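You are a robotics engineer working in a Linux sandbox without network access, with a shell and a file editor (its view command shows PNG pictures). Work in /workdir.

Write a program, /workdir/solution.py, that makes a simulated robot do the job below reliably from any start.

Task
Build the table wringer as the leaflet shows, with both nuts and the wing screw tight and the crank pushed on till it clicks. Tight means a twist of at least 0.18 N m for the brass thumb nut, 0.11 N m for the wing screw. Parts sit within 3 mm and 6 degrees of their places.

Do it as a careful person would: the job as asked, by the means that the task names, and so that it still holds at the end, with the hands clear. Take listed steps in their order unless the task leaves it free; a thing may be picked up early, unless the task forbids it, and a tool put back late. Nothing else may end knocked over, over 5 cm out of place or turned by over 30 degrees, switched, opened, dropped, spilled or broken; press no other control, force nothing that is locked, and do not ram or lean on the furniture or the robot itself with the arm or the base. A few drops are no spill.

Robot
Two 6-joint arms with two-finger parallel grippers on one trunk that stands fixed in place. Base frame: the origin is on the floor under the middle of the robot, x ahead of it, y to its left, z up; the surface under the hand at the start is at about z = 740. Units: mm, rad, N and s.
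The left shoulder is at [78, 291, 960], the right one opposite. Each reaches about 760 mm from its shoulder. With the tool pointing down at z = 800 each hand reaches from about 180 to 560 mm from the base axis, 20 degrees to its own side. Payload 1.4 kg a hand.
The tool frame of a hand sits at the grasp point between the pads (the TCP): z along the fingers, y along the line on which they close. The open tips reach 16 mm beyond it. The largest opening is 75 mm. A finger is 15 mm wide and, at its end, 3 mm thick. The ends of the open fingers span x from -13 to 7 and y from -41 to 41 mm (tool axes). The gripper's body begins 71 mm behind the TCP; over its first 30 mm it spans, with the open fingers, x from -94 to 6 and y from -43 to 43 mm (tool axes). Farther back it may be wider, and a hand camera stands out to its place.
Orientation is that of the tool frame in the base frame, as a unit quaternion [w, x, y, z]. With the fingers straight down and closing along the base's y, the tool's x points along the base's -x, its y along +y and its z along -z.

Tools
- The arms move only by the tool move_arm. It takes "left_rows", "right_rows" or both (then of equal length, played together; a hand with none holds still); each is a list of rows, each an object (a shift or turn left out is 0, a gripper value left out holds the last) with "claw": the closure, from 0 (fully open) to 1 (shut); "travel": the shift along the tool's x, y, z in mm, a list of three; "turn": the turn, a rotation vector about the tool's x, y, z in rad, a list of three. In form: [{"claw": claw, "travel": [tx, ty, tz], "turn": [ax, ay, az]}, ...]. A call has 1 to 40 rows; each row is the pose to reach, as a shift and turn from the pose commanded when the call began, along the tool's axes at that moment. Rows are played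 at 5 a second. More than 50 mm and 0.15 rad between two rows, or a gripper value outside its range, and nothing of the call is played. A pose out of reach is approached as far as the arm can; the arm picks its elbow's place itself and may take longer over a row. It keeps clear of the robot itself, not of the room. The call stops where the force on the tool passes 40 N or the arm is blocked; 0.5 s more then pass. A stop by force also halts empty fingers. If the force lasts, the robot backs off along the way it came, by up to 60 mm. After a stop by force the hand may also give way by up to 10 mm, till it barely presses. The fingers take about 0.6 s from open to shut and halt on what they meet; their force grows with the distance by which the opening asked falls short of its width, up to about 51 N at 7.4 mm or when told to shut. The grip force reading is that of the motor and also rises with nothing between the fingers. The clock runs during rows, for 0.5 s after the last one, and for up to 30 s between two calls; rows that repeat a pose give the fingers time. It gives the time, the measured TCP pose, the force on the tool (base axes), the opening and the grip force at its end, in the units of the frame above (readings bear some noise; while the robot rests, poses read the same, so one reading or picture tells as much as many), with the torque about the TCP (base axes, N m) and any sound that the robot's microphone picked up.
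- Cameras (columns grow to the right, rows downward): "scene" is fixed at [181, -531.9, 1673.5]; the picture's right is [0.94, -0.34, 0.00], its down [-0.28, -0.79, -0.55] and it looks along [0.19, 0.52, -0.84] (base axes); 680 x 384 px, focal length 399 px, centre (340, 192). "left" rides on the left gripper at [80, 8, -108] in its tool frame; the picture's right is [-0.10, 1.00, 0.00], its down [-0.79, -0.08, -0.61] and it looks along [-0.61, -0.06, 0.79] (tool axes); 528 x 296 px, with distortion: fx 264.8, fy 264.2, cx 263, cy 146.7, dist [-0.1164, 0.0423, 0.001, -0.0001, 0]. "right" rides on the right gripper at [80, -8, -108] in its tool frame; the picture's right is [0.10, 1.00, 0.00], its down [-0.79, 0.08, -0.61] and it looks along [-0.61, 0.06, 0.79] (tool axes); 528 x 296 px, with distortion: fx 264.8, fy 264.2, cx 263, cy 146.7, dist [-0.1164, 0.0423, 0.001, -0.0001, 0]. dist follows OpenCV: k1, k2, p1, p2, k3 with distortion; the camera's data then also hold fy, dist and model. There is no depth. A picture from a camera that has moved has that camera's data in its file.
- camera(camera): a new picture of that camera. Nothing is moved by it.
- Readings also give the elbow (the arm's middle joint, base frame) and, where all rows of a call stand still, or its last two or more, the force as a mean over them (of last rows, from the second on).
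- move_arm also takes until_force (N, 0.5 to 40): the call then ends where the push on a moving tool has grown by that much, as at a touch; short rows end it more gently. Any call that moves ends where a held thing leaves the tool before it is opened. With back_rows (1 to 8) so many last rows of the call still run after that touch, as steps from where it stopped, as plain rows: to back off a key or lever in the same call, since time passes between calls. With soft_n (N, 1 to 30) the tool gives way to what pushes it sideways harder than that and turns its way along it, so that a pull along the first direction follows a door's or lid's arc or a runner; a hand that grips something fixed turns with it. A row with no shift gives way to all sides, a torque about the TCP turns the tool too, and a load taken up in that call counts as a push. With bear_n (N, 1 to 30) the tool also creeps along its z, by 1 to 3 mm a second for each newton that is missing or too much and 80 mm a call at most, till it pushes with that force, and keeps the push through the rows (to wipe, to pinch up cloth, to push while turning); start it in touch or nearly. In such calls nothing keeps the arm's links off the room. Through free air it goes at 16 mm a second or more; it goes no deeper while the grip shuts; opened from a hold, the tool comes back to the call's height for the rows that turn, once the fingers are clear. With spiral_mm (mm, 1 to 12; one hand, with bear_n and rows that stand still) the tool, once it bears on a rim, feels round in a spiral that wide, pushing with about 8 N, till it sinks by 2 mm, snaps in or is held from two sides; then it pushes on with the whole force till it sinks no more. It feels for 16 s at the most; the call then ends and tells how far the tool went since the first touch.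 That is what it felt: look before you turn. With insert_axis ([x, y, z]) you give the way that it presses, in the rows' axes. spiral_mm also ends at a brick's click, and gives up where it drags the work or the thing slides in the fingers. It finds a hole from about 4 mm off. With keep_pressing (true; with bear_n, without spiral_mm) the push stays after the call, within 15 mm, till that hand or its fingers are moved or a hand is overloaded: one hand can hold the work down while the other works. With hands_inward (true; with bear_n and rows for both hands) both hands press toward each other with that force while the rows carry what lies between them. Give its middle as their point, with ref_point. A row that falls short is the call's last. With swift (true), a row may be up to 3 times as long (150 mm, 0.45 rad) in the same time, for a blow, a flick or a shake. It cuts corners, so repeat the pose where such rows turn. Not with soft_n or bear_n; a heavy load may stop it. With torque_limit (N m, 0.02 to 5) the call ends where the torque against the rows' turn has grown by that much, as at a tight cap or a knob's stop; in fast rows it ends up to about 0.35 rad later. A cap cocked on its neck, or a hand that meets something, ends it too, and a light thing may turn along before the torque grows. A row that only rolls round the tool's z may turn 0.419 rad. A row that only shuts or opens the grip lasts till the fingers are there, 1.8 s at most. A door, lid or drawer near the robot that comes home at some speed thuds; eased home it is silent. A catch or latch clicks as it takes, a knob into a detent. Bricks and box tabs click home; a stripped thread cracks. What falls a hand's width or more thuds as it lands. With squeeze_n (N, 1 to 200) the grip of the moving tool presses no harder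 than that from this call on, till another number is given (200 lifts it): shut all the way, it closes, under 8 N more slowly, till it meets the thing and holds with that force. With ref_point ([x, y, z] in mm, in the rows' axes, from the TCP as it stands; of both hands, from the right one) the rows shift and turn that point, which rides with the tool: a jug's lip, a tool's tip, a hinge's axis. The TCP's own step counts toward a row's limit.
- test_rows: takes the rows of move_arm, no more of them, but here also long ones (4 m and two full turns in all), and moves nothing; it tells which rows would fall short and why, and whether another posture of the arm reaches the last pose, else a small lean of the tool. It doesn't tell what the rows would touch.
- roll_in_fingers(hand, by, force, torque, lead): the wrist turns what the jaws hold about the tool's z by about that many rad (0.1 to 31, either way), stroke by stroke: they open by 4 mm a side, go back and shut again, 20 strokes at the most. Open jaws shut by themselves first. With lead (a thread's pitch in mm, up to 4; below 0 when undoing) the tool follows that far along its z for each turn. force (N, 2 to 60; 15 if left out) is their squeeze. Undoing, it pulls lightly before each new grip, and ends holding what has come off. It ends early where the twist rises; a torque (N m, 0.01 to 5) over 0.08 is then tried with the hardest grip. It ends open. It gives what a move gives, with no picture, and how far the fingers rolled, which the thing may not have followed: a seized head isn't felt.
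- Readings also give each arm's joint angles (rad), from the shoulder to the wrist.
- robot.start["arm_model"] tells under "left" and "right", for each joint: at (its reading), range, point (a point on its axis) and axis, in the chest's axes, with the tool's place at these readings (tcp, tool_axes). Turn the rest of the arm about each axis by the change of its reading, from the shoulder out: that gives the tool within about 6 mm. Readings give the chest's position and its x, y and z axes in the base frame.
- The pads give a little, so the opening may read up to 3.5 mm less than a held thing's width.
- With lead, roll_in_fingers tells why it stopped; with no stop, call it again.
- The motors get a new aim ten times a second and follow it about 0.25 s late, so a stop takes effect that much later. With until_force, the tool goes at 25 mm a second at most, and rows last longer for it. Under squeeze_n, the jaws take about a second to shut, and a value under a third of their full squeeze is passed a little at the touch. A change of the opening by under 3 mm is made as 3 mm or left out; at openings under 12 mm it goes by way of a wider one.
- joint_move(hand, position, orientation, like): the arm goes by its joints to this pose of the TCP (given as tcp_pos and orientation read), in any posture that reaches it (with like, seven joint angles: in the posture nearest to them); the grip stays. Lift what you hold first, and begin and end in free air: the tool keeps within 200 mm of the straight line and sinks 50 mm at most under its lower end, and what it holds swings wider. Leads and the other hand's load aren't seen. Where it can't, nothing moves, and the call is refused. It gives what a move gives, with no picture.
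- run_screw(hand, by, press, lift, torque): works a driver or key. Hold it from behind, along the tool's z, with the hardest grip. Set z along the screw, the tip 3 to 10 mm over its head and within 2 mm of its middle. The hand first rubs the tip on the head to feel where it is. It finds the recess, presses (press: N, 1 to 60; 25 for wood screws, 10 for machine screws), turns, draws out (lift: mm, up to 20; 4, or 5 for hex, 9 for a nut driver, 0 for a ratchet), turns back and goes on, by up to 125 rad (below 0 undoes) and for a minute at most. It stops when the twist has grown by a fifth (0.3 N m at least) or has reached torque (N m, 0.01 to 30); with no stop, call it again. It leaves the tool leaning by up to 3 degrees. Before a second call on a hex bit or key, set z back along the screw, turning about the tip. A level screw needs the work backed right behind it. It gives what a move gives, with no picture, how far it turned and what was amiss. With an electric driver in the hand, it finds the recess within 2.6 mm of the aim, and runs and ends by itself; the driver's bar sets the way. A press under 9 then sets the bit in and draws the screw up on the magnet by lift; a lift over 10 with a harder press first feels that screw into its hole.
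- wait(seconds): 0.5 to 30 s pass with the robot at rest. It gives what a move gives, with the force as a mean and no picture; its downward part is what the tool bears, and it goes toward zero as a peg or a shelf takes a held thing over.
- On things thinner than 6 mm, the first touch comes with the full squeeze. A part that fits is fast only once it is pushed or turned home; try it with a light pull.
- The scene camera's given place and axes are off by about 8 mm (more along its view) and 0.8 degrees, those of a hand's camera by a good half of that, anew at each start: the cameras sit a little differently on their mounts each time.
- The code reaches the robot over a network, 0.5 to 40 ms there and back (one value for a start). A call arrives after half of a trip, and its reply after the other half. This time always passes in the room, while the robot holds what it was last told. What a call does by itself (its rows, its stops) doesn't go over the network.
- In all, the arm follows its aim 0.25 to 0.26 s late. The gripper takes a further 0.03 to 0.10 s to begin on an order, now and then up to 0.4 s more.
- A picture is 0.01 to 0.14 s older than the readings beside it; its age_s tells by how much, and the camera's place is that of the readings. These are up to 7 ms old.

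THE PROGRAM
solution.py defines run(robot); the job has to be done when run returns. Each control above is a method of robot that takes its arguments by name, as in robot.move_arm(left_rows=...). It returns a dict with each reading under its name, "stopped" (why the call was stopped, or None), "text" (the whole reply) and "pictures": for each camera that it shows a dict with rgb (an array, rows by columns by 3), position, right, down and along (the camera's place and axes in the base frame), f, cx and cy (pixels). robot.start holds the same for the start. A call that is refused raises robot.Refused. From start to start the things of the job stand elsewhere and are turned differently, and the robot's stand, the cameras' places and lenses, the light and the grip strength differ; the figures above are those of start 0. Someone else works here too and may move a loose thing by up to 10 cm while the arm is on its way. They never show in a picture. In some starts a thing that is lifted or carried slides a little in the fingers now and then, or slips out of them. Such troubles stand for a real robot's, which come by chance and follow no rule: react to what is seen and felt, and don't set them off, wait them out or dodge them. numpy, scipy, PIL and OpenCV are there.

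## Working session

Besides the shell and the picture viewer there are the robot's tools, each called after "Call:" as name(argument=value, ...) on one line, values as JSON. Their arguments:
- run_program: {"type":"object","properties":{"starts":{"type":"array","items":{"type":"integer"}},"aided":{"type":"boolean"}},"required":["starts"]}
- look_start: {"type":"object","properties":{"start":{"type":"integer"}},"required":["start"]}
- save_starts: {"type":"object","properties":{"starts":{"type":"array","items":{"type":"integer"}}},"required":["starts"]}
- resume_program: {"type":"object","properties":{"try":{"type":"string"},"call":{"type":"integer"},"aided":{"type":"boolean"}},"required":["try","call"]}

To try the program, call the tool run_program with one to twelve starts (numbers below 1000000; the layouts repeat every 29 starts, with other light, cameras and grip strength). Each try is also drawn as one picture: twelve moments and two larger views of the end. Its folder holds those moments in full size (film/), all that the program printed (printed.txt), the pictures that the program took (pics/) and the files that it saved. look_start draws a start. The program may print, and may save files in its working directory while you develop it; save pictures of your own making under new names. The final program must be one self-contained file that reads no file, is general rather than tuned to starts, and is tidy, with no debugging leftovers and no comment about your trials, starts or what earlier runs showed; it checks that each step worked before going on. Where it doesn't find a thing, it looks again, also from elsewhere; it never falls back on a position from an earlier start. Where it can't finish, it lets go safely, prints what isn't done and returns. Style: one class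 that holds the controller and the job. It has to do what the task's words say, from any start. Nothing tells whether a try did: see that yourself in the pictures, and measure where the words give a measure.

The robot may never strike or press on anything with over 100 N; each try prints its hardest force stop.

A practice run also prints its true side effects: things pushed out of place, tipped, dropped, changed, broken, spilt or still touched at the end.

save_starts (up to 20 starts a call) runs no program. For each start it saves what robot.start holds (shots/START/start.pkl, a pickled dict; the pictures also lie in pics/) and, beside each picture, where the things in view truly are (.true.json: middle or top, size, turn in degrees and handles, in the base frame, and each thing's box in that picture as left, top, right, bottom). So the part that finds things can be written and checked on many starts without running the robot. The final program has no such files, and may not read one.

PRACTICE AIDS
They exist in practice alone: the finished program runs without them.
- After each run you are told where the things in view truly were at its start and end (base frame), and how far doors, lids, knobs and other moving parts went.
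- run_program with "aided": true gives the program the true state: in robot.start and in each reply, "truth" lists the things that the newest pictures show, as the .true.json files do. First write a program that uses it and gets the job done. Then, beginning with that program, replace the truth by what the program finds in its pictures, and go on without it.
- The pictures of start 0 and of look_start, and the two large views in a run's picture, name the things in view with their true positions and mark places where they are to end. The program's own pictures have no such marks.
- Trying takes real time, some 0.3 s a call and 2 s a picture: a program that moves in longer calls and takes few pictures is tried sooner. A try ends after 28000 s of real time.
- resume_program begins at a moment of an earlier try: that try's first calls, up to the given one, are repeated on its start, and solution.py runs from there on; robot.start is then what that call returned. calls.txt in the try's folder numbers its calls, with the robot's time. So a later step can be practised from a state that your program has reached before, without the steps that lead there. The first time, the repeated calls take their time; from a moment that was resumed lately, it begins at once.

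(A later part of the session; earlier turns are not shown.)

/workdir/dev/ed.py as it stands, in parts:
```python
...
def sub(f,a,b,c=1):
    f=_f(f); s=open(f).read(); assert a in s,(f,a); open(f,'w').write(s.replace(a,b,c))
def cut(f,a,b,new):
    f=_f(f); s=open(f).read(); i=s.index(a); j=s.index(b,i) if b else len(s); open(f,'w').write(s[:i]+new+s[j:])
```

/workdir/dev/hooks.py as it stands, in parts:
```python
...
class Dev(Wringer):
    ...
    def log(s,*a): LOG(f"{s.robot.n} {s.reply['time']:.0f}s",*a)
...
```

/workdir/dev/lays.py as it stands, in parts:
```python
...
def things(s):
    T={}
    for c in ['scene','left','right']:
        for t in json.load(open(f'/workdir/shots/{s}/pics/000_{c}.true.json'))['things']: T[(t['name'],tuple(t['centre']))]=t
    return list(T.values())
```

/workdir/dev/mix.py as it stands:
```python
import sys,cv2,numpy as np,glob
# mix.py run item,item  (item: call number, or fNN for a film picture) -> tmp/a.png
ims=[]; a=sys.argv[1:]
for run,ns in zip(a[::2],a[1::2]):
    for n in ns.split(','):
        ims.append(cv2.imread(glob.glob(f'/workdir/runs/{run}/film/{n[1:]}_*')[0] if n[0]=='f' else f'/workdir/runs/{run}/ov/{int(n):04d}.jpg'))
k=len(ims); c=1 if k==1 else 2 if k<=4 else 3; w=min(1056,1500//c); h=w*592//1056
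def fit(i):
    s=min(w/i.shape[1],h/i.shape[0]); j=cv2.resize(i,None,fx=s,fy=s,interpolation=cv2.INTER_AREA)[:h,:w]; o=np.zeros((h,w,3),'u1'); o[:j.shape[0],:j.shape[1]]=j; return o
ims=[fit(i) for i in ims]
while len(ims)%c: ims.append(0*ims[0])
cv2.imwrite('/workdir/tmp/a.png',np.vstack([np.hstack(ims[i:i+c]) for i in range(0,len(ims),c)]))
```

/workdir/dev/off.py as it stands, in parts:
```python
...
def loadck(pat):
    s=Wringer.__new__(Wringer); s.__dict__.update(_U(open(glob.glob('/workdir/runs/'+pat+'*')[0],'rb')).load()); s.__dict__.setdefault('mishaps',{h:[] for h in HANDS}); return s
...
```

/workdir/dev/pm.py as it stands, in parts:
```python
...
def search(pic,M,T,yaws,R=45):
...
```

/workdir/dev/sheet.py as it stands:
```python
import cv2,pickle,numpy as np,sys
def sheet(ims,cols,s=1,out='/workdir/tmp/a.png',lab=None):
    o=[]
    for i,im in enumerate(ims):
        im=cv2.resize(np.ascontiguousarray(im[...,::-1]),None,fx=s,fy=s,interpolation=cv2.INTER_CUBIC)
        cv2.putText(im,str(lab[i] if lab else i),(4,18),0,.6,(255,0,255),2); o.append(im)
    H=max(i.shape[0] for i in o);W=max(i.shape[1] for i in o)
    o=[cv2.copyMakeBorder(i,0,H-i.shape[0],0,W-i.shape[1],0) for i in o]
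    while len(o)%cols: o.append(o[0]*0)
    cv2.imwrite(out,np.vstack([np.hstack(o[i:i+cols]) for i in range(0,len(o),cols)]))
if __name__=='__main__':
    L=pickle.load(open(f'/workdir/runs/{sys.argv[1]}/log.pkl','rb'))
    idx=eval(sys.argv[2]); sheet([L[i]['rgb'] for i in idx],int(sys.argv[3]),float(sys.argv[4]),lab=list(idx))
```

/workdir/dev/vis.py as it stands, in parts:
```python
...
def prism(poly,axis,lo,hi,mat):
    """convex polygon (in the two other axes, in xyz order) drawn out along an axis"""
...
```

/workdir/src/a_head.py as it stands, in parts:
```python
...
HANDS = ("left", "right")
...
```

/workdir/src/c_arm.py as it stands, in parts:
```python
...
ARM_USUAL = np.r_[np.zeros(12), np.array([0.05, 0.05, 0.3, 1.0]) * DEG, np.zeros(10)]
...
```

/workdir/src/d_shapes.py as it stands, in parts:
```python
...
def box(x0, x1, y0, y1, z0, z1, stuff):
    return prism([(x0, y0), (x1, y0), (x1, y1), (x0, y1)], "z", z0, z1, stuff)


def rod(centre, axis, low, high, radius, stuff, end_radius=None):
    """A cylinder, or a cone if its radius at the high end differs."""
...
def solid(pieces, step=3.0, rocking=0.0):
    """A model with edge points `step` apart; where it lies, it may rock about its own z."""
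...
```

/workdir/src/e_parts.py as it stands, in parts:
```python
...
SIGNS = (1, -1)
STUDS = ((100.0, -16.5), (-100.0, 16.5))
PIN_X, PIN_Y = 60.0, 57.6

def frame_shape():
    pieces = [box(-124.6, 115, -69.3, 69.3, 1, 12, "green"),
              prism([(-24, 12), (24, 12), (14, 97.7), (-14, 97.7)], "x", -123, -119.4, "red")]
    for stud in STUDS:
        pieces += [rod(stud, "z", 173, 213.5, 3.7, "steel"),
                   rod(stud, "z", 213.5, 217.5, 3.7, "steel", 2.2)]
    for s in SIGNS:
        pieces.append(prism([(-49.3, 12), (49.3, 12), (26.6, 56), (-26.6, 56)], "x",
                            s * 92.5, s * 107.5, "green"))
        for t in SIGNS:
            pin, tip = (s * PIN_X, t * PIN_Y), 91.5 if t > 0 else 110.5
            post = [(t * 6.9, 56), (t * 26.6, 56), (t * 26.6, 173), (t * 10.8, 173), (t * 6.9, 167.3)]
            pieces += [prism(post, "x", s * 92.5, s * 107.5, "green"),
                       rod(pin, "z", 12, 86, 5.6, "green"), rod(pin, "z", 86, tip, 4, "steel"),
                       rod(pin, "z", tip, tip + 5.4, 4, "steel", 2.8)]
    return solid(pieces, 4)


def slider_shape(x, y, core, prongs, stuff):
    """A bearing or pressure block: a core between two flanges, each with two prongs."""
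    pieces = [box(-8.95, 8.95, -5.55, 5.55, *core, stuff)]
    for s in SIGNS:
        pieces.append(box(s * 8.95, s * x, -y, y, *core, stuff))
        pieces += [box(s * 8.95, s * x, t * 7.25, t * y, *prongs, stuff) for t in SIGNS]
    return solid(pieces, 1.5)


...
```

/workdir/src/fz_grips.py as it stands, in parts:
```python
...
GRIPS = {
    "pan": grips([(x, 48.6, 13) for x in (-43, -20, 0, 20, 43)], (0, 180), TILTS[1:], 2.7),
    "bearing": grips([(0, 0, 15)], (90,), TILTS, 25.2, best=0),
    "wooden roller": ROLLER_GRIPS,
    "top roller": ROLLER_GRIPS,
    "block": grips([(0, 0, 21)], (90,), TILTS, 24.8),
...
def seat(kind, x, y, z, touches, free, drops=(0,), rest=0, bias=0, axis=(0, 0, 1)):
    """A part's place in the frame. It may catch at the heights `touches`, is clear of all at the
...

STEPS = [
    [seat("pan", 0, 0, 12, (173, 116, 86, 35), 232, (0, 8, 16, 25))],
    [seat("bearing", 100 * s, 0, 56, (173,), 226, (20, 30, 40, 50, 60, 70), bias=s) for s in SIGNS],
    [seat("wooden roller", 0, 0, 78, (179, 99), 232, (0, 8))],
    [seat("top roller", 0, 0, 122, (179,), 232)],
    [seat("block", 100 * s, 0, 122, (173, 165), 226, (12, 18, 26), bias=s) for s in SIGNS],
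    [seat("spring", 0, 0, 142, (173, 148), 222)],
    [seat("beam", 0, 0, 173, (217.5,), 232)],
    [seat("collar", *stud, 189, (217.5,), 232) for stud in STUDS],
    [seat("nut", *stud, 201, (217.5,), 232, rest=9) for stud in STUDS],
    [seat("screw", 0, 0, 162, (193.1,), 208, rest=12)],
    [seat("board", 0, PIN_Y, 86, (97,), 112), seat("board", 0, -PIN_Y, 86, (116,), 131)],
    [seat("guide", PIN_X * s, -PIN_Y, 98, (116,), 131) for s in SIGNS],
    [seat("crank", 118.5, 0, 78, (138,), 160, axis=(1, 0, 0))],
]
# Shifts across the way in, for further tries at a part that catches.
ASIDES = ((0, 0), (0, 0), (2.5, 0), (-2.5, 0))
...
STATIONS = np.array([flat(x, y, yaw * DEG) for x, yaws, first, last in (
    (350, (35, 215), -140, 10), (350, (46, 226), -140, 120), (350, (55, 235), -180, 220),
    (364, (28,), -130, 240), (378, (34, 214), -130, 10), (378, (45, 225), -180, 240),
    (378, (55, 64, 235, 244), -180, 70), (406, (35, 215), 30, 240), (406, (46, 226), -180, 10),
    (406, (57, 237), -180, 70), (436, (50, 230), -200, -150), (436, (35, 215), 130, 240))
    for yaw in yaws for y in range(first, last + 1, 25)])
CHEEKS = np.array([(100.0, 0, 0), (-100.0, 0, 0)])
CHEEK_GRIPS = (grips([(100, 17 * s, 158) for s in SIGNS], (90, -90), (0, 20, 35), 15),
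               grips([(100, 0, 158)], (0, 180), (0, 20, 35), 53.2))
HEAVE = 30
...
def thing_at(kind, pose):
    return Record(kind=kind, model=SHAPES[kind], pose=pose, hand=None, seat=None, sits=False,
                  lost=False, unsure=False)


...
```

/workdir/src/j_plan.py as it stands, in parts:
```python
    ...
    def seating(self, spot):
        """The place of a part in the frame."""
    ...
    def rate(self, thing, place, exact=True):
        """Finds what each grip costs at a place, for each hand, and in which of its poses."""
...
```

```bash
cd /workdir; grep -v -e "meas .* frame" -e "  load" -e appr -e CK -e creep runs/040_start112/log.txt | awk '$1>=345' | sed -e 's/  */ /g' | cut -c1-190 | grep -v -e "File " -e "\^\^" -e "^ [a-z]" | head -60
```

```text
345 553s GAUGE 345 bearing None 0.00/0 0.59/10 0.54/18 0.33/19 0.34/42 [ -2.1 0.6 179.3]
346 556s > move_arm | stopped in row 5 (left hand): the held thing left the tool; the commanded pose is now the measured one
346 556s INSTALL bearing [100. 0. 56.]
346 556s INSTALL bearing [-100. 0. 56.]
346 556s PLAN bearing left cost 2.5 tilt 10 lean 0 at [ 0. 0. 15.] [533.5 216.3 740. ] -> [ 250. -120. 740.] cpu 0.4
346 556s PLAN bearing right cost 4.2 tilt 0 lean 0 at [ 0. 0. 15.] [ 250. -120. 740.] -> [349.1 -94. 836. ] cpu 0.4
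349 560s meas 349 bearing share 0.92 n 141 sur 1 [-0.5 -1.2 -0.7] [ 0. 0. -1.3]
353 565s shut 24.6 [2.2, 0.5, 3.4]
362 579s meas 362 bearing share 0.94 n 148 sur 0 [ 0.7 -0. -0. ] [ 0. -0. 0.1]
362 579s PLAN bearing right cost 3.7 tilt 0 lean 0 at [ 0. 0. 15.] [ 250.5 -120. 740. ] -> [349.1 -94. 836. ] cpu 0.1
367 596s meas 367 bearing share 0.86 n 116 sur 1 [-1.8 -1. -0.3] [-0.1 0.1 -0.2]
372 602s shut 24.6 [3.6, 1.4, -0.4]
397 632s GAUGE 397 bearing [ 0.6 -0.1 -0.1] 0.93/28 [ -0.3 -0.7 -179.6]
397 632s INSTALL wooden roller [ 0. 0. 78.]
397 632s PLAN wooden roller left cost 2.5 tilt 10 lean 0 at [19.1 0. -4.9] [401.7 395.2 770. ] -> [395.8 -5.8 818. ] cpu 1.8
397 632s route cpu 1.0 rows None
397 632s route cpu 1.0 rows None
401 646s meas 401 wooden roller share 1.00 n 39 sur 0 [ 0.8 -1.4 -0.3] [-0.1 -0. -0.1]
404 650s shut 43.6 [-6.9, -1.6, 3.1]
450 705s GAUGE 450 wooden roller [0.7 0.1 1.6] 0.88/32 [-31. 0.4 -0.1]
450 705s INSTALL top roller [ 0. 0. 122.]
450 705s PLAN top roller left cost 2.4 tilt 10 lean 0 at [-0.9 0. -4.9] [483.7 394. 770. ] -> [395.8 -5.6 862. ] cpu 0.9
453 714s meas 453 top roller share 0.85 n 48 sur 0 [ 1.5 1.2 -0.3] [ 0. -0. -0.]
457 719s shut 43.6 [-0.7, 0.0, 1.4]
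496 764s GAUGE 496 top roller [ 1.3 -0.2 1.4] 0.95/19 [-17. 0.1 0.2]
496 764s INSTALL block [100. 0. 122.]
499 775s meas 499 block share 0.22 n 123 sur 1 BAD [ 1.8 -0.6 -0.4] [-0. -0.1 -0.1]
499 775s meas 499 block share 0.22 n 123 sur 0 BAD [ 1.9 -0.6 -0.1] [-0. -0. -0.3]
499 775s RECOVER
501 777s meas 501 block share 0.84 n 102 sur 1 [0.1 0.2 1.9] [ 0.2 -0.2 -0.1]
501 777s INSTALL block [100. 0. 122.]
504 783s meas 504 block share 0.16 n 131 sur 1 BAD [ 1.7 1.8 -0.2] [-0.1 0. -0.3]
504 783s meas 504 block share 0.04 n 129 sur 1 BAD [ 0.5 -2.6 -0. ] [ 0. 0. -5.2]
504 783s RECOVER
506 787s meas 506 block share 0.98 n 122 sur 0 [-0. 0. -0.2] [-0. 0. -0.1]
506 787s INSTALL block [100. 0. 122.]
509 794s meas 509 block share 0.20 n 128 sur 1 BAD [ 1.4 1.4 -0.4] [-0. -0.1 -1.1]
509 794s meas 509 block share 0.20 n 128 sur 0 BAD [ 1.4 1.5 -0.2] [-0. -0. -1.]
509 794s RECOVER
516 816s meas 516 block share 0.87 n 126 sur 0 [-0.1 0.1 -0.3] [-0. 0. -0.1]
516 816s INSTALL block [100. 0. 122.]
519 832s meas 519 block share 0.21 n 128 sur 2 BAD [ 0.2 2.3 -0.1] [ 0. 0. -1.4]
519 832s meas 519 block share 0.21 n 128 sur 1 BAD [ 0.2 2.4 -0.1] [ 0. 0. -1.3]
519 832s RECOVER
533 875s meas 533 block share 0.89 n 91 sur 0 [ 0.4 -0.4 -0.2] [ 0. -0. -0.8]
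533 875s INSTALL block [100. 0. 122.]
536 889s meas 536 block share 0.19 n 132 sur 1 BAD [ 2. -0. -0.4] [-0. -0.1 0.1]
536 889s meas 536 block share 0.19 n 132 sur 0 BAD [ 2.1 -0. -0.2] [-0. -0. -0.1]
Traceback (most recent call last):
<run_path>.Setback: the block is not where it was
```

```bash
cd /workdir; python3 dev/mix.py 040_start112 345,499,501,504
```

```text
(no output)
```

View /workdir/tmp/a.png

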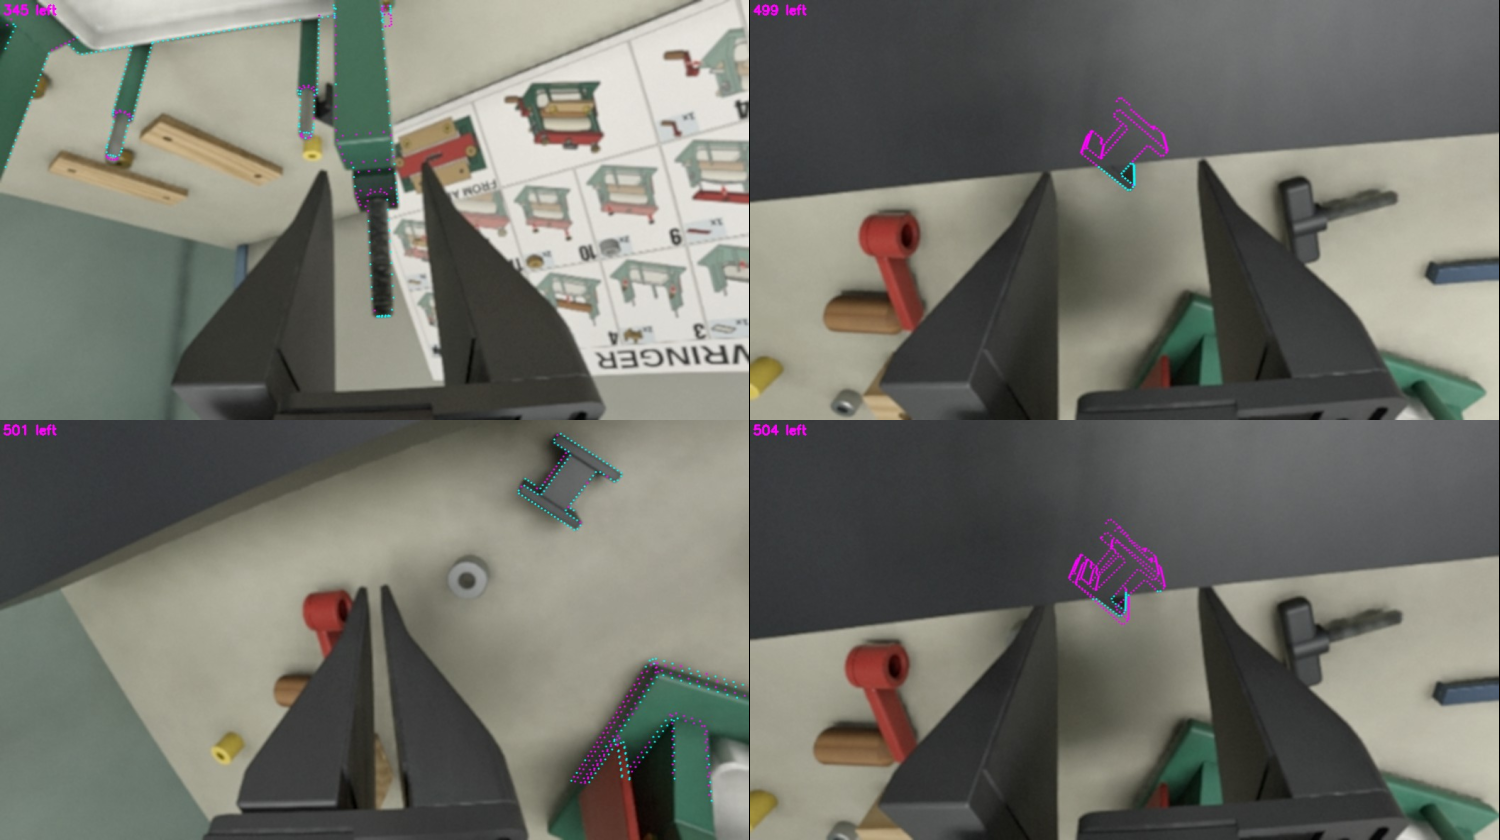

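```bash
cd /workdir; cat > dev/ins.py <<'E'
import re,glob,sys,collections
rows=[]
for f in sorted(sum([glob.glob(f'/workdir/runs/{p}*/log.txt') for p in sys.argv[1:]],[])):
    cur=None
    for l in open(f):
        l=re.sub(' +',' ',l)
        m=re.search(r'INSTALL (.*?) \[',l)
        if m: cur=dict(run=f.split('/')[3],kind=m[1],at=l.split()[0],tilt=None,fr=[],feel=0,sb='',creep=False,g=None); rows.append(cur); fresh=True; continue
        if cur is None: continue
        m=re.search(r'PLAN .*? (left|right) cost (\S+) tilt (\S+)',l)
        if m: cur.update(hand=m[1],cost=float(m[2]),tilt=int(float(m[3])),fr=[])
        m=re.search(r'meas (\d+) (frame|beam) share (\S+) n (\d+) sur \d+ (BAD)?',l)
        if m and not cur['creep']: cur['fr'].append((int(m[1]),m[2],float(m[3]),int(m[4]),not m[5]))
        if 'creep' in l: cur['creep']=True
        if 'FEEL' in l: cur['feel']+=1
        m=re.search(r'SETBACK (.*)',l)
        if m: cur['sb']=m[1][:40]
R=[r for r in rows if r['creep'] and r['tilt'] is not None]
for r in R:
    last=r['fr'][-1][0] if r['fr'] else 0
    r['n']=sum(n for p,k,s,n,g in r['fr'] if p==last and g); r['bad']=bool(r['feel'] or r['sb'])
def tab(key):
    d=collections.defaultdict(list)
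    for r in R: d[key(r)].append(r)
    print('  '.join(f"{k}: {sum(r['bad'] for r in v)}/{len(v)}" for k,v in sorted(d.items())))
tab(lambda r:r['kind']); tab(lambda r:r['tilt']); tab(lambda r:min(r['n']//50*50,400)); tab(lambda r:min(int(r['cost']),8))
for k in sorted({r['kind'] for r in R}):
    print(k,' '.join(f"t{r['tilt']}/n{r['n']}{'!'*r['feel']}{'S' if r['sb'] else ''}" for r in R if r['kind']==k and r['bad']))
E
python3 dev/ins.py 035 036 037 038 040; grep -h -B3 "slipped" runs/03[5-8]*/log.txt runs/040*/log.txt | grep -e "left the tool" -e slipped | cut -c1-170
```

```text
beam: 5/17  bearing: 6/37  block: 6/34  board: 0/12  collar: 6/32  crank: 1/6  guide: 1/12  nut: 5/28  pan: 11/29  screw: 3/10  spring: 2/16  top roller: 0/17  wooden roller: 5/18
-50: 3/10  -30: 0/9  -20: 0/7  -10: 1/13  0: 6/35  10: 5/45  15: 0/3  20: 7/44  30: 18/57  38: 2/16  45: 9/29
0: 12/34  50: 5/32  100: 12/47  150: 6/35  200: 3/39  250: 2/11  300: 8/16  350: 1/13  400: 2/41
2: 26/136  3: 12/54  4: 8/51  5: 5/24  6: 0/2  8: 0/1
beam t45/n0S t45/n0S t45/n0! t0/n0! t10/n0!
bearing t45/n233!!!!S t30/n305S t30/n334! t45/n180! t30/n348! t0/n448!
block t30/n133S t30/n149! t20/n159!! t30/n104! t10/n368! t30/n138!S
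board 
collar t45/n105S t30/n345! t0/n564! t0/n111! t38/n88! t20/n110!!
crank t-10/n214S
guide t0/n55!
nut t45/n345! t38/n69S t30/n348S t30/n326S t45/n73!
pan t30/n0S t20/n132S t20/n128S t20/n111S t20/n111S t30/n0S t30/n0S t30/n0S t30/n0S t30/n0! t30/n113S
screw t-50/n320S t-50/n220! t-50/n251!
spring t30/n192! t45/n0!S
top roller 
wooden roller t20/n182S t10/n193! t0/n180! t10/n261! t10/n72!
476 818s   > move_arm | stopped in row 5 (left hand): the held thing left the tool; the commanded pose is now the measured one
476 818s SETBACK the spring slipped from the fingers
682 1174s   > move_arm | stops so far: 1, the hardest at 46 N stopped in row 9 (right hand): the held thing left the tool; the commanded pose is now the measured one
682 1174s SETBACK the beam slipped from the fingers
148 295s   > move_arm | stopped in row 7 (left hand): the held thing left the tool; the commanded pose is now the measured one
148 295s SETBACK the pan slipped from the fingers
1197 2054s   > move_arm | stopped in row 6 (right hand): the held thing left the tool; the commanded pose is now the measured one
1197 2054s SETBACK the crank slipped from the fingers
```

```bash
cd /workdir; cat src/m_walk.py; sed -n '/def sight/,/def viewpoint/p' src/k_survey.py
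```

```text
    # -- bringing the frame within reach --------------------------------------------------------

    def suits(self, pose):
        """Whether the pan and the rollers, from where they lie, can be brought to a frame at a pose."""
        kept, gaps = (self.things, self.frame), self.gaps_round_frame(pose, WORK_ZONE)
        staying = [thing for thing, gap in zip(self.things, gaps) if gap > 0 and thing is not self.frame]
        self.frame = thing_at("frame", pose)
        self.things = [self.frame] + staying
        try:
            for (spot,), thing in product((STEPS[0], STEPS[2], STEPS[3]), staying):
                if thing.kind == spot.kind and not (self.movable(thing) and self.pick_cost(thing) > POOR):
                    direct = not self.movable(thing) and self.bearable <= 2 * POOR
                    if max(leg.cost for leg in self.plan(thing, self.seating(spot), direct)) > self.bearable:
                        return False
            return True
        except Setback:
            return False
        finally:
            self.things, self.frame = kept

    def stranded(self, pose):
        """The things that the frame would screen off at a pose; None if it can't be built there."""
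        kept, screened = (self.things, self.frame), []
        self.frame = thing_at("frame", pose)
        self.things = [self.frame] + [thing for thing in self.things if thing.kind in FIXTURES]
        try:
            for spot in (spot for step in STEPS for spot in step):
                part = thing_at(spot.kind, pose @ spot.pose)
                self.things.append(part)
                costs = self.rate(part, self.seating(spot)).rated
                if (costs.min() > 5.5 or (spot.kind in THREADS and not self.turning(part, spot))
                        or (spot.kind == "crank" and not self.pushing(part, spot))):
                    return None
                if spot.kind == "board" and not any(
                        (costs + self.rate(part, place).rated).min() < 9.5 for place in self.perches(part)):
                    return None
                screened += [thing for thing in kept[0] if thing.kind == spot.kind
                             and norm((thing.pose - pose)[:2, 3]) < 330 and not self.handy(thing)]
        finally:
            self.things, self.frame = kept
        return screened if all(map(self.movable, screened)) and self.suits(pose) else None

    @staticmethod
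    def movable(thing):
        """Whether a thing may be set down elsewhere; a roller might roll away."""
        return thing.kind in GRIPS and "roller" not in thing.kind

    def gaps_round_frame(self, poses, zone):
        """How far each of the things lies outside a zone of the frame at each of some poses."""
        gaps = []
        for thing in self.things:
            points = apply(thing.pose, thing.model.points)
            points = points[points[:, 2] < TABLE + 60]
            if thing is self.frame or thing.lost or not len(points):
                gaps.append(np.full(poses.shape[:-2], FAR))
            else:
                points = points[np.unique((points[:, :2] / 15).round(), True, axis=0)[1]]
                gaps.append(outside(apply(inv(poses), points), zone).min(-1))
        return np.stack(gaps, -1)

    def least_gaps(self):
        """How near the frame may come to each thing."""
        return np.minimum(self.gaps_round_frame(self.frame.pose, FOOTPRINT) - 4, 16)

    @staticmethod
    def cheek_tools(poses, end, grips):
        """Tool poses that hold one end of the frame, for each of its poses and each grip."""
        return (poses @ spin("z", (end < 0) * np.pi))[..., None, :, :] @ grips.poses

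    def walks(self, stations):
        """Series of swings that end at one of some stations, the cheapest first."""
        fixed = np.array([not self.movable(thing) for thing in self.things])
        least, crowds = self.least_gaps(), self.gaps_round_frame(stations, WORK_ZONE) <= 0
        ends, angles = grid(SIGNS, np.r_[-50:0:5, 5:51:5] * DEG)
        motions = swinging(ends[:, None], angles[:, None], np.linspace(0, 1, 5))
        moves = [k for k in range(len(ends)) if self.swing_grip(ends[k], angles[k])]
        poses, paths = self.frame.pose[None], np.zeros((1, 0), int)
        touched, found = np.zeros((1, len(fixed)), bool), []
        while len(poses) and paths.shape[1] + 3 < min([walk.cost for walk in found] + [12]):
            node, move = grid(range(len(poses)), range(len(ends)) if paths.size else moves)
            new = poses[node] @ motions[move, -1]
            misses = apart(new, stations)
            ahead = np.float32((~touched * 1.0) @ (crowds * (1 + 50 * fixed)).T + touched.sum(1)[:, None])
            best, miss = np.argsort((misses / 100 + ahead[node]).min(1)), misses.min(1)
            cells = np.c_[new[:, :2, 3] / (8 + 12 * (miss[:, None] > 100)), yaw_of(new) / 0.08]
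            best = best[np.sort(np.unique(cells[best].round(), True, axis=0)[1])][:600]
            sweeps = poses[node[best], None] @ motions[move[best]]
            hit = self.gaps_round_frame(sweeps[:, 1:], FOOTPRINT).min(1) < least
            brink = apply_planes(self.table, apply(sweeps, CHEEKS))
            good = ~hit[:, fixed].any(1) & (brink < np.maximum(brink[:, :1] + 3, -25)).all((1, 2))
            tools = [self.cheek_tools(sweeps[good, ::2], ends[move[best[good]], None], grips)
                     for grips in CHEEK_GRIPS]
            tools = shift(0, 0, HEAVE) @ np.concatenate(tools, 2)
            good[good] = np.max([inverse(hand, tools)[1].min(1) for hand in HANDS], (0, 2)) > 0.2
            best = best[good]
            poses, paths = new[best], np.c_[paths[node[best]], move[best]]
            touched = touched[node[best]] | hit[good]
            there = np.flatnonzero(miss[best] < 40)
            for k, hit in zip(there, self.gaps_round_frame(poses[there], WORK_ZONE) <= 0):
                if not hit[fixed].any():
                    found.append(Record(
                        swings=list(zip(ends[paths[k]], angles[paths[k]])), pose=poses[k],
                        in_way=[self.things[i] for i in np.flatnonzero(touched[k] | hit)],
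                        cost=paths.shape[1] + (touched[k] | hit).sum() + miss[best[k]] / 15))
        return sorted(found, key=lambda walk: walk.cost)

    def swing_grip(self, end, angle):
        """The hand, the grip and its width that suit a swing best; None if there is none."""
        poses, choices = self.frame.pose @ swinging(end, angle, np.linspace(0, 1, 5)), []
        for hand, grips in product(HANDS, CHEEK_GRIPS):
            tools = self.cheek_tools(poses, end, grips)
            ends = self.backed(tools[[0, -1]], 60)
            margin = self.reach(hand, np.r_[shift(0, 0, HEAVE) @ tools, ends]).min(0)
            for k in np.flatnonzero(margin > 0.1):
                opening = min(grips.width + 24, OPEN)
                way = np.array([self.backed(tools[0, k], mm) for mm in (0, 20, 40, 60)])
                gap = min(self.clearance(hand, way, opening, alone=True).min(),
                          self.clearance(hand, tools[:, k], opening, [self.frame], alone=True).min())
                if gap > 4:
                    choices.append((min(margin[k], 0.35) - abs(grips.tilts[k]) / 250 + min(gap, 10) / 50,
                                    hand, inv(poses[0]) @ tools[0, k], grips.width))
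        return max(choices, key=lambda choice: choice[0])[1:] if choices else None

    def heave(self, hand, poses, end, grip):
        """Carries one end of the frame along a way, making up for what the arm gives under it."""
        tools = shift(0, 0, HEAVE) @ poses @ grip

        def lag(k):
            miss = (tools[k] - self.tool(hand))[:3, 3]
            tipping = 0.6 * (HEAVE - miss[2]) * end * poses[k, :3, 0]
            return (miss - tipping) * (1, 1, 0)

        if self.move(hand, tools[0], 6, hold=1):
            lead = lag(0)
            if self.move(hand, shift(lead) @ tools, 12):
                self.move(hand, shift(lead + np.clip(lag(-1), -12, 12)) @ tools[-1], 6)

    def swing(self, end, angle, hand, grip, width):
        """Lifts one end of the frame a little and swings it round the other."""
        opening = min(width + 24, OPEN)
        self.travel(hand, self.backed(self.frame.pose @ grip, 60), opening)
        self.settle(hand)
        if not self.anchor(self.look(hand)):
            self.refind_frame()
            return
        tool = self.frame.pose @ grip
        self.move(hand, self.backed(tool, 16), 12, hold=0)
        self.approach(hand, tool, 2.5, 1)
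        self.set_fingers(hand, 0)
        held = inv(self.tool(hand)) @ self.frame.pose
        if width - 4 < self.width(hand) < width + 6:
            self.heave(hand, self.frame.pose @ swinging(end, angle, np.linspace(0, 1, 9)), end, grip)
            rise = self.tool(hand)[2, 3] - tool[2, 3]
            self.play(hand, self.line(self.order[hand], [shift(0, 0, -rise - 6) @ self.order[hand]], 4))
        self.relax(hand)
        pose = self.tool(hand) @ held
        self.frame.pose = flat(*pose[:2, 3], yaw_of(pose))
        self.doubt(self.frame, 7, 0.06)
        self.set_fingers(hand, opening)
        self.settle(hand)
        self.move(hand, self.backed(self.truly(hand, self.order[hand]), np.array([[15], [60]])), [6, 14])
        if not self.anchor(self.look(hand)):
            self.refind_frame()

    def refind_frame(self):
        """Looks at the frame from elsewhere."""
        points = apply(self.frame.pose, self.frame.model.points[::10])
        for attempt in range(4):
            self.loosen(self.frame, 8 + 4 * attempt, 0.06)
            if self.anchor(self.look_at(points)):
                return
        raise Setback("the frame is not where it should be")

    def parking(self, thing, walk):
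        """A place where the frame will not come, and from which a thing can be fetched later."""
        sweep, pose = [], self.frame.pose
        for end, angle in walk.swings:
            sweep += list(pose @ swinging(end, angle, np.linspace(0, 1, 5)))
            pose = sweep[-1]
        zones = [(np.array(sweep + [pose]), FOOTPRINT), (pose[None], WORK_ZONE)]
        start, best = self.rate(thing, self.source(thing)), (POOR + 6, None)
        for room, spacing in ((22, 30), (12, 15)):
            poses, gap = self.free_spots(thing, zones, room, spacing)
            xy = apply(poses, thing.model.middle)[:, :2]
            spans = np.min([abs(norm(xy - shoulder(hand)[:2]) - 330) for hand in HANDS], 0)
            wish = spans + 0.25 * norm(xy - thing.pose[:2, 3]) - 3 * np.minimum(gap, 40)
            for k in np.argsort(wish)[:30]:
                place, kept = self.resting(thing, poses[k]), self.frame.pose
                self.frame.pose = pose
                later = self.rate(thing, place).rated.min()
                self.frame.pose = kept
                cost = min((self.rate(thing, place).rated + start.rated).min(), 6) + later
                best = min(best, (cost, place), key=lambda b: b[0])
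                if cost < 1.5:
                    break
            if best[0] < 5:
                break
        return best[1]

    def has_room(self, walk):
        """Whether all that is in the way of a walk can be put elsewhere."""
        kept = [thing.pose for thing in walk.in_way]
        try:
            for thing in walk.in_way:
                place = self.parking(thing, walk)
                if place is None:
                    return False
                thing.pose = place.pose
            return True
        finally:
            for thing, pose in zip(walk.in_way, kept):
                thing.pose = pose

    def next_walk(self):
        """The best walk for the frame, which may be none at all, with the things in its way."""
        def options():
            gaps = self.gaps_round_frame(self.frame.pose, WORK_ZONE)
            near = [thing for thing, gap in zip(self.things, gaps) if gap <= 0 and self.movable(thing)]
            yield Record(swings=[], pose=self.frame.pose, in_way=near)
            stations = STATIONS[apply_planes(self.table, apply(STATIONS, CHEEKS)).max(1) < -25]
            for _ in range(6):
                walks = self.walks(stations) if len(stations) else []
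                for _ in range(5):
                    if walks:
                        yield walks[0]
                        tried = walks[0].pose[None]
                        walks = [walk for walk in walks if apart(tried, walk.pose[None]) > 25]
                        stations = stations[apart(tried, stations)[0] > 50]

        for walk in options():
            screened = self.stranded(walk.pose)
            if screened is not None:
                things = list({id(thing): thing for thing in walk.in_way + screened}.values())
                walk.in_way = sorted(filter(self.handy, things), key=lambda thing: -thing.model.radius)
                if walk.swings:
                    sweep = self.frame.pose @ swinging(*walk.swings[0], np.linspace(0.25, 1, 4))
                    hit = self.gaps_round_frame(sweep, FOOTPRINT).min(0) < self.least_gaps()
                    things = [self.things[k] for k in np.flatnonzero(hit)]
                if all(any(thing is other for other in walk.in_way) for thing in things):
                    if self.has_room(walk):
                        return walk
        self.bearable += POOR
        raise Setback("no way is found to bring the frame within reach")

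    def place_frame(self):
        """Walks the frame, like a cupboard, to where both arms can work on it."""
        for _ in range(16):
            walk = self.next_walk()
            for thing in walk.in_way:
                place = self.parking(thing, walk)
                if place is None:
                    raise Setback(f"there is no room for the {thing.kind}")
                self.set_down(thing, place, place.poses[self.bring(thing, place).last])
            if not walk.swings:
                return
            grip = self.swing_grip(*walk.swings[0])
            if grip:
                self.swing(*walk.swings[0], *grip)
        raise Setback("the frame does not come within reach")

    def sight(self, hand, eyes, points, exact=True):
        """How closely cameras at these poses see each of some points; 0 where it is hidden."""
        lens = self.lens[hand]
        lens.hidden = hand_mask(lens, self.mount[hand], self.opening[hand])
        seen = apply(inv(eyes), points)
        inner = (abs(project(lens, seen) - lens.centre) < lens.centre - 22).all(-1)
        steep = np.clip((eyes[:, 2:3, 3] - points[:, 2]) / norm(seen) / 0.7, 0.2, 1)
        near = (np.minimum(260 / norm(seen), 1.3) * steep) ** 2 * (in_view(lens, seen) & inner)
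        for eye, row in zip(eyes, near) if exact else ():
            for thing in self.things:
                if not (thing.hand or thing.lost) and thing.model.radius > 60 and row.any():
                    back, shown = inv(thing.pose), np.flatnonzero(row)
                    start = apply(back, eye[:3, 3])
                    rays = apply(back, points[shown]) - start
                    row[shown] *= (1 - cast(thing.model, start, rays)[0]) * norm(rays) < 3
        return near

    def viewpoint(self, points, weights, hands=HANDS):
```

```bash
cd /workdir; export OMP_NUM_THREADS=1; cat > /tmp/e1.py <<'E'
from ed import *
cut('e_parts','def frame_shape','def slider_shape','''def frame_shape():
    pieces = [box(-124.6, 115, -69.3, 69.3, 3, 13.6, "green"),
              prism([(-24, 13.6), (24, 13.6), (14, 99.6), (-14, 99.6)], "x", -123, -119.4, "red")]
    for stud in STUDS:
        pieces += [rod(stud, "z", 175.5, 215.8, 3.7, "steel"),
                   rod(stud, "z", 215.8, 219.5, 3.7, "steel", 2.2)]
    for s in SIGNS:
        pieces.append(prism([(-49.3, 13.6), (49.3, 13.6), (26.6, 58), (-26.6, 58)], "x",
                            s * 92.5, s * 107.5, "green"))
        for t in SIGNS:
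            pin, tip = (s * PIN_X, t * PIN_Y), 93.3 if t > 0 else 112.3
            post = [(6.9, 58), (26.6, 58), (26.6, 175.5), (10.8, 175.5), (6.9, 169.8)]
            pieces += [prism([(t * y, z) for y, z in post], "x", s * 92.5, s * 107.5, "green"),
                       rod(pin, "z", 13.6, 87.9, 5.6, "green"), rod(pin, "z", 87.9, tip, 4, "steel"),
                       rod(pin, "z", tip, tip + 5.4, 4, "steel", 2.8)]
    return solid(pieces, 4)


''')
cut('fz_grips','STEPS = [','# Shifts across','''STEPS = [
    [seat("pan", 0, 0, 14, (176, 118, 88, 37), 234, (0, 8, 16, 25))],
    [seat("bearing", 100 * s, 0, 58, (176,), 228, (20, 30, 40, 50, 60, 70), bias=s) for s in SIGNS],
    [seat("wooden roller", 0, 0, 80, (182, 101), 234, (0, 8))],
    [seat("top roller", 0, 0, 124, (182,), 234)],
    [seat("block", 100 * s, 0, 123.5, (176, 168), 228, (12, 18, 26), bias=s) for s in SIGNS],
    [seat("spring", 0, 0, 145, (176, 150), 224)],
    [seat("beam", 0, 0, 176, (219,), 234)],
    [seat("collar", *stud, 192, (219,), 234) for stud in STUDS],
    [seat("nut", *stud, 204, (219,), 234, rest=8) for stud in STUDS],
    [seat("screw", 0, 0, 167, (196.1,), 211, rest=9)],
    [seat("board", 0, PIN_Y, 88, (99,), 114), seat("board", 0, -PIN_Y, 88, (118,), 133)],
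    [seat("guide", PIN_X * s, -PIN_Y, 100, (118,), 133) for s in SIGNS],
    [seat("crank", 118.5, 0, 80, (138,), 160, axis=(1, 0, 0))],
]
''')
sub('fz_grips','(100, 17 * s, 158)','(100, 17 * s, 160)')
sub('fz_grips','(100, 0, 158)','(100, 0, 160)')
E
cat dev/ed.py; cp -r src /tmp/src_040; PYTHONPATH=dev python3 /tmp/e1.py
cat > dev/tilt.py <<'E'
exec(open('/workdir/dev/off.py').read())
s=loadck('040_start113/ck*survey'); s.mishaps={h:[] for h in HANDS}; s.errors={h:ARM_USUAL.copy() for h in HANDS}
import collections
D=collections.defaultdict(list)
for pose in STATIONS[::7]:
    s.frame=thing_at('frame',pose); s.things=[s.frame]
    for i,spot in enumerate(sp for st in STEPS for sp in st):
        part=thing_at(spot.kind,pose@spot.pose); s.things.append(part)
        if spot.kind in('screw','crank'): continue
        c=s.rate(part,s.seating(spot)).rated.min(0); t=GRIPS[spot.kind].tilts
        D[spot.kind].append([c[t<=m].min() if (t<=m).any() else np.inf for m in (0,10,20,30,45)])
for k,v in D.items():
    v=np.array(v); print(f'{k:14}',len(v),'best tilt<=',[(v[:,j]<=v[:,-1]+1e-6).sum() for j in range(5)],' extra<1.5',[(v[:,j]<=v[:,-1]+1.5).sum() for j in range(5)],' <4',[(v[:,j]<=v[:,-1]+4).sum() for j in range(5)])
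E
time python3 dev/tilt.py | sed 's/np.int64//g'
```

```text
import os
def _f(f): return '/workdir/'+f if '/' in f else f'/workdir/src/{f}.py'
def sub(f,a,b,c=1):
    f=_f(f); s=open(f).read(); assert a in s,(f,a); open(f,'w').write(s.replace(a,b,c))
def cut(f,a,b,new):
    f=_f(f); s=open(f).read(); i=s.index(a); j=s.index(b,i) if b else len(s); open(f,'w').write(s[:i]+new+s[j:])
pan            36 best tilt<= [(0), (0), (14), (35), (36)]  extra<1.5 [(30), (35), (36), (36), (36)]  <4 [(32), (35), (36), (36), (36)]
bearing        72 best tilt<= [(43), (43), (43), (43), (72)]  extra<1.5 [(46), (46), (46), (66), (72)]  <4 [(46), (46), (46), (69), (72)]
wooden roller  36 best tilt<= [(0), (6), (27), (36), (36)]  extra<1.5 [(36), (36), (36), (36), (36)]  <4 [(36), (36), (36), (36), (36)]
top roller     36 best tilt<= [(0), (31), (36), (36), (36)]  extra<1.5 [(36), (36), (36), (36), (36)]  <4 [(36), (36), (36), (36), (36)]
block          72 best tilt<= [(3), (33), (46), (58), (72)]  extra<1.5 [(43), (52), (61), (66), (72)]  <4 [(45), (55), (65), (69), (72)]
spring         36 best tilt<= [(0), (19), (29), (36), (36)]  extra<1.5 [(18), (31), (36), (36), (36)]  <4 [(18), (31), (36), (36), (36)]
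beam           36 best tilt<= [(0), (17), (29), (36), (36)]  extra<1.5 [(23), (33), (36), (36), (36)]  <4 [(25), (35), (36), (36), (36)]
collar         72 best tilt<= [(50), (55), (58), (69), (72)]  extra<1.5 [(70), (70), (70), (72), (72)]  <4 [(71), (71), (71), (72), (72)]
nut            72 best tilt<= [(0), (37), (47), (68), (72)]  extra<1.5 [(69), (69), (69), (72), (72)]  <4 [(71), (71), (71), (72), (72)]
board          72 best tilt<= [(43), (43), (55), (72), (72)]  extra<1.5 [(48), (48), (64), (72), (72)]  <4 [(49), (49), (66), (72), (72)]
guide          72 best tilt<= [(64), (70), (70), (70), (72)]  extra<1.5 [(72), (72), (72), (72), (72)]  <4 [(72), (72), (72), (72), (72)]
real	1m43.914s
user	1m42.271s
sys	0m1.061s
```

```bash
cd /workdir; sed -n '1,/def sight/p' src/k_survey.py; grep -n "^def " src/d_shapes.py src/f_picture.py | cut -d: -f3- | tr '\n' ';'; sed -n '/^def in_view/,/^def /p;/^def seek/,/^def /p' src/f_picture.py
```

```text
    # -- looking round --------------------------------------------------------------------------

    def learn_cameras(self):
        """Finds how each camera sits on its hand, from pictures of the fingers."""
        rows = {}
        for hand in HANDS:
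            goal = pointing(hand, *VIEWS[0])
            steps = untwist(inv(self.order[hand]) @ between(self.order[hand], goal, 12))
            rows[hand + "_rows"] = [{"travel": v[:3].tolist(), "turn": v[3:].tolist()} for v in steps]
            self.order[hand] = goal
        self.call("move_arm", **rows)
        shots = {hand: [] for hand in HANDS}
        for opening in (50, 25, 5):
            rows = [{"claw": 1 - opening / OPEN}] * 2
            self.call("move_arm", left_rows=rows, right_rows=rows)
            for hand in HANDS:
                pic = picture(self.robot.camera(camera=hand)["pictures"][hand])
                shots[hand].append((pic, self.width(hand), inv(self.reading(hand)) @ pic.given))
                self.opening[hand] = opening
        for hand in HANDS:
            given = np.array([shot[2] for shot in shots[hand]])
            self.given[hand] = given[0] @ twist(np.median(untwist(inv(given[0]) @ given), 0))
            self.mount[hand] = fit_mount(hand, [shot[:2] for shot in shots[hand]])[0]
            self.lens[hand] = shots[hand][0][0]

    def survey(self):
        """Finds the frame and all the other things."""
        pics = []
        for aside in (0, -45):
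            for hand in HANDS:
                for x, y, *rest in VIEWS:
                    self.go(hand, pointing(hand, x, y + aside, *rest))
                    pics.append(self.look(hand))
                self.go(hand, PARKED[hand])
            if self.find_frame(pics):
                break
        else:
            raise Setback("the frame is not to be seen")
        self.find_leaflet(pics)
        self.collect(pics)
        self.comb(np.exp(-((CELLS[:, 1] - self.frame.pose[1, 3] + 100) / 520) ** 4), pics, 14)
        self.table = np.array([self.table_edge(pics, side * DEG) for side in (90, 180, 270)])

    def table_edge(self, pics, side):
        """The first straight step in colour beyond the things on one side, as a plane."""
        corners = np.concatenate([apply(t.pose, t.model.corners) for t in self.things])
        turns = spin("z", side + np.arange(-4, 5) * DEG)
        local = apply(inv(turns), corners[corners[:, 0] < 650])
        out = local[..., 0].max(1)[:, None] + np.arange(-16, 320, 4)
        lengthwise = np.linspace(local[4, :, 1].min(), local[4, :, 1].max(), 16)
        points = np.stack(np.broadcast_arrays(out[..., None], lengthwise, TABLE), -1)
        steps = []
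        for pic in pics:
            seen = apply(inv(self.eye(pic)) @ turns[:, None], points)
            tone = np.log(sample(pic.rgb, project(pic, seen)) + 8)
            tone[~in_view(pic, seen)] = np.nan
            steps.append(tone[:, 4:] - tone[:, :-4])
        steps = np.ma.masked_invalid(np.concatenate(steps, 2))
        size = np.ma.median(abs(steps).max(-1), 2).filled(0) * (steps.count(2)[..., 0] > 8)
        first = np.argmax(size.max(0) > 0.22)
        size = (size * (size > 0.22))[:, first:first + 14]
        k, far = np.unravel_index(size.argmax(), size.shape)
        return np.r_[turns[k, :2, 0], 12 - out[k, first + far + 2]]

    def find_frame(self, pics):
        """Takes in the frame; tells whether the pictures show it."""
        model, found = SHAPES["frame"], []
        for pic in pics:
            for pose in self.guesses(pic, self.free_pixels(pic), "frame", np.eye(4), []):
                fit = fit_edges(pic, model, inv(self.eye(pic)) @ pose,
                                np.diag([225] * 3 + [0.0025, 0.0025, 0.01]), reaches=(8, 5, 3, 2.5))
                found.append(((fit.share - 0.7) * fit.count, pose, pic))
        found = sorted((f for f in found if f[0] > 0), key=lambda f: -f[0])
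        if not found:
            return False
        self.frame = self.add_thing("frame", found[0][1], (25, 0.12))
        left = list({id(pic): pic for pic in [f[2] for f in found] + pics}.values())
        for rounds in range(2):
            left = [pic for pic in left if not self.locate(pic, self.frame, 0.65).good]
            self.face(self.frame, pics)
        return True

    def find_leaflet(self, pics):
        """The leaflet leans behind the things, facing the robot; its white face gives it away."""
        x, y = grid(np.arange(540, 900, 10), np.arange(-450, 560, 14))
        up, across = grid(np.r_[-0.12, -0.05, 0.03:1:0.13, 1.08], np.r_[-250, -224, -200:201:40, 224, 250])
        signs = np.where((abs(up - 0.5) < 0.5) & (abs(across) < 211), 1, -1)
        poses, votes = flat(x, y, 0), 0
        for pic in pics:
            white = self.free_pixels(pic) * ((pic.odds["paper"] > 0.3) - np.float32(0.25))
            seen = apply(inv(self.eye(pic)) @ poses, np.c_[150 * up, across, 5 + 260 * up])
            votes += (sample(white, project(pic, seen)) * in_view(pic, seen)) @ signs
        leaflet = self.add_thing("leaflet", poses[votes.argmax()], (10, 0.05))
        for pic in pics:
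            self.measure(pic, leaflet, least=0.6)

    def face(self, thing, pics):
        """Turns a thing end for end if the pictures agree better with that."""
        poses, votes = thing.pose @ HALF_TURNS, np.zeros(2)
        for pic, k in product(pics, (0, 1)):
            fit = fit_edges(pic, thing.model, inv(self.eye(pic)) @ poses[k],
                            np.diag([1] * 3 + [1e-4] * 3), self.occluders(pic, thing), reaches=(2.5,))
            if fit.count:
                telling = abs(distance(thing.model, apply(HALF_TURNS[1], fit.edges.points))) > 2
                votes[k] += (fit.edges.found - 0.5) @ (fit.edges.weights * telling)
        thing.pose, thing.unsure = poses[votes.argmax()], np.ptp(votes) < 12

    def tell_ends(self, roller):
        """Takes more pictures till it is plain at which end of a roller its long shaft is."""
        ends, pics = apply(roller.pose, [(126, 0, 0), (-126, 0, 0)]), []
        while roller.unsure and len(pics) < 4:
            pics.append(self.look_at(ends))
            self.anchor(pics[-1])
            self.locate(pics[-1], roller)
            self.face(roller, pics)
        roller.unsure = False

    def missing(self, group):
        counts = {kind: count - sum(t.kind == kind and not t.lost for t in self.things)
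                  for kind, count in group.items()}
        return {kind: count for kind, count in counts.items() if count > 0}

    def collect(self, pics):
        """Takes in those of the missing things that these pictures show."""
        for thorough, group in product((False, True) if len(pics) > 1 else (True,), GROUPS):
            wanted = self.missing(group)
            for kind, pose in self.find(wanted, pics, thorough) if wanted else ():
                thing = next((t for t in self.things if t.kind == kind and t.lost), None)
                thing = thing or self.add_thing(kind, pose)
                thing.pose, thing.lost, thing.seat = pose, False, None
                self.doubt(thing, 6, 0.08)
                for pic in pics:
                    self.locate(pic, thing, 0.7)
                if kind == "wooden roller":
                    self.face(thing, pics)
        rollers = [t for t in self.things if "roller" in t.kind]
        if len(rollers) == 2 and not self.all_of("cradle"):
            x, y, _ = (rollers[0].pose[:3, 3] + rollers[1].pose[:3, 3]) / 2
            cradle = self.add_thing("cradle", flat(x, y, yaw_of(rollers[0].pose)), (4, 0.03))
            for pic in pics:
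                self.locate(pic, cradle, 0.6)
            for roller in rollers:
                x, y, z = apply(inv(cradle.pose), roller.pose[:3, 3])
                turn = np.pi * (abs(yaw_of(inv(cradle.pose) @ roller.pose)) > 1.5)
                roller.pose = cradle.pose @ shift(x, 41 * np.sign(y), z) @ spin("z", turn)
                self.doubt(roller, 2, 0.02)

    def all_of(self, kind):
        return [thing for thing in self.things if thing.kind == kind]

    def sight(self, hand, eyes, points, exact=True):
def prism(outline, axis, low, high, stuff):;def box(x0, x1, y0, y1, z0, z1, stuff):;def rod(centre, axis, low, high, radius, stuff, end_radius=None):;def hole(centre, z, radius):;def along(a, b, step):;def solid(pieces, step=3.0, rocking=0.0):;def edge_points(model, eye):;def cast(model, eye, rays):;def distance(model, points):;def picture(raw):;def project(pic, points):;def ray(pic, pixels):;def sample(image, pixels):;def in_view(pic, points):;def hand_mask(pic, mount, width):;def visible_edges(pic, model, T, others=()):;def colour_steps(pic, edges, reach):;def edge_jacobian(pic, T, edges):;def fit_edges(pic, model, expected, spread, others=(), start=None, reaches=(4, 2.5)):;def seek(pic, model, T, motions, spread, others=()):;def finger_edges(pic, mounts, width):;def fit_mount(hand, shots):;def colour_odds(pic, ground):;def paint(pic, model, T, border=0):;def cut_out(image, origin, shape):;def match_colours(pic, free, model, T, window):;def in_view(pic, points):
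    """Which points (in the camera's axes) fall on the picture, clear of the hand."""
    pixels = project(pic, points)
    seen = (points[..., 2] > 20) & ((pixels > 3) & (pixels < pic.size - 4)).all(-1)
    column, row = pixels[seen].round().astype(int).T
    seen[seen] = ~pic.hidden[row, column]
    return seen


def hand_mask(pic, mount, width):
def seek(pic, model, T, motions, spread, others=()):
    """The best fit of a model that may have made any of some motions, in its own axes."""
    edges = visible_edges(pic, model, T, others)
    if len(edges.points) < 8:
        return fit_edges(pic, model, T, spread, others)
    points = apply(T @ motions, edges.points)
    pixels, aside, fits = project(pic, points), 1.5 * edges.normals, []
    step = norm(sample(pic.rgb, pixels + aside) - sample(pic.rgb, pixels - aside))
    score = (np.minimum(step, 40) * in_view(pic, points)) @ edges.weights
    for _ in range(3):
        best = score.argmax()
        fits.append(fit_edges(pic, model, T @ motions[best], spread, others))
        score[norm(pixels - pixels[best]).mean(1) < 4] = 0
    return max(fits, key=lambda fit: fit.share * min(fit.count / edges.weights.sum() + 0.3, 1))


# The edges of a finger that its own camera sees: both ends (x, y beyond the pad, z), the number
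# of points, and on which side the finger lies.
FINGER_EDGES = (((6.55, 2.7, 15.7), (6.56, 7.5, -11.5), 8, 1),
                ((6.56, 7.5, -11.5), (6.76, 23.1, -49.3), 14, 1),
                ((6.3, 0.1, 15.7), (-4.4, 0.1, 15.6), 4, -1),
                ((-4.4, 0.1, 15.6), (-17.0, 0.1, 1.7), 8, -1),
                ((-17.0, 0.1, 1.7), (-40.4, 1.7, -24.3), 10, -1))


def finger_edges(pic, mounts, width):
```

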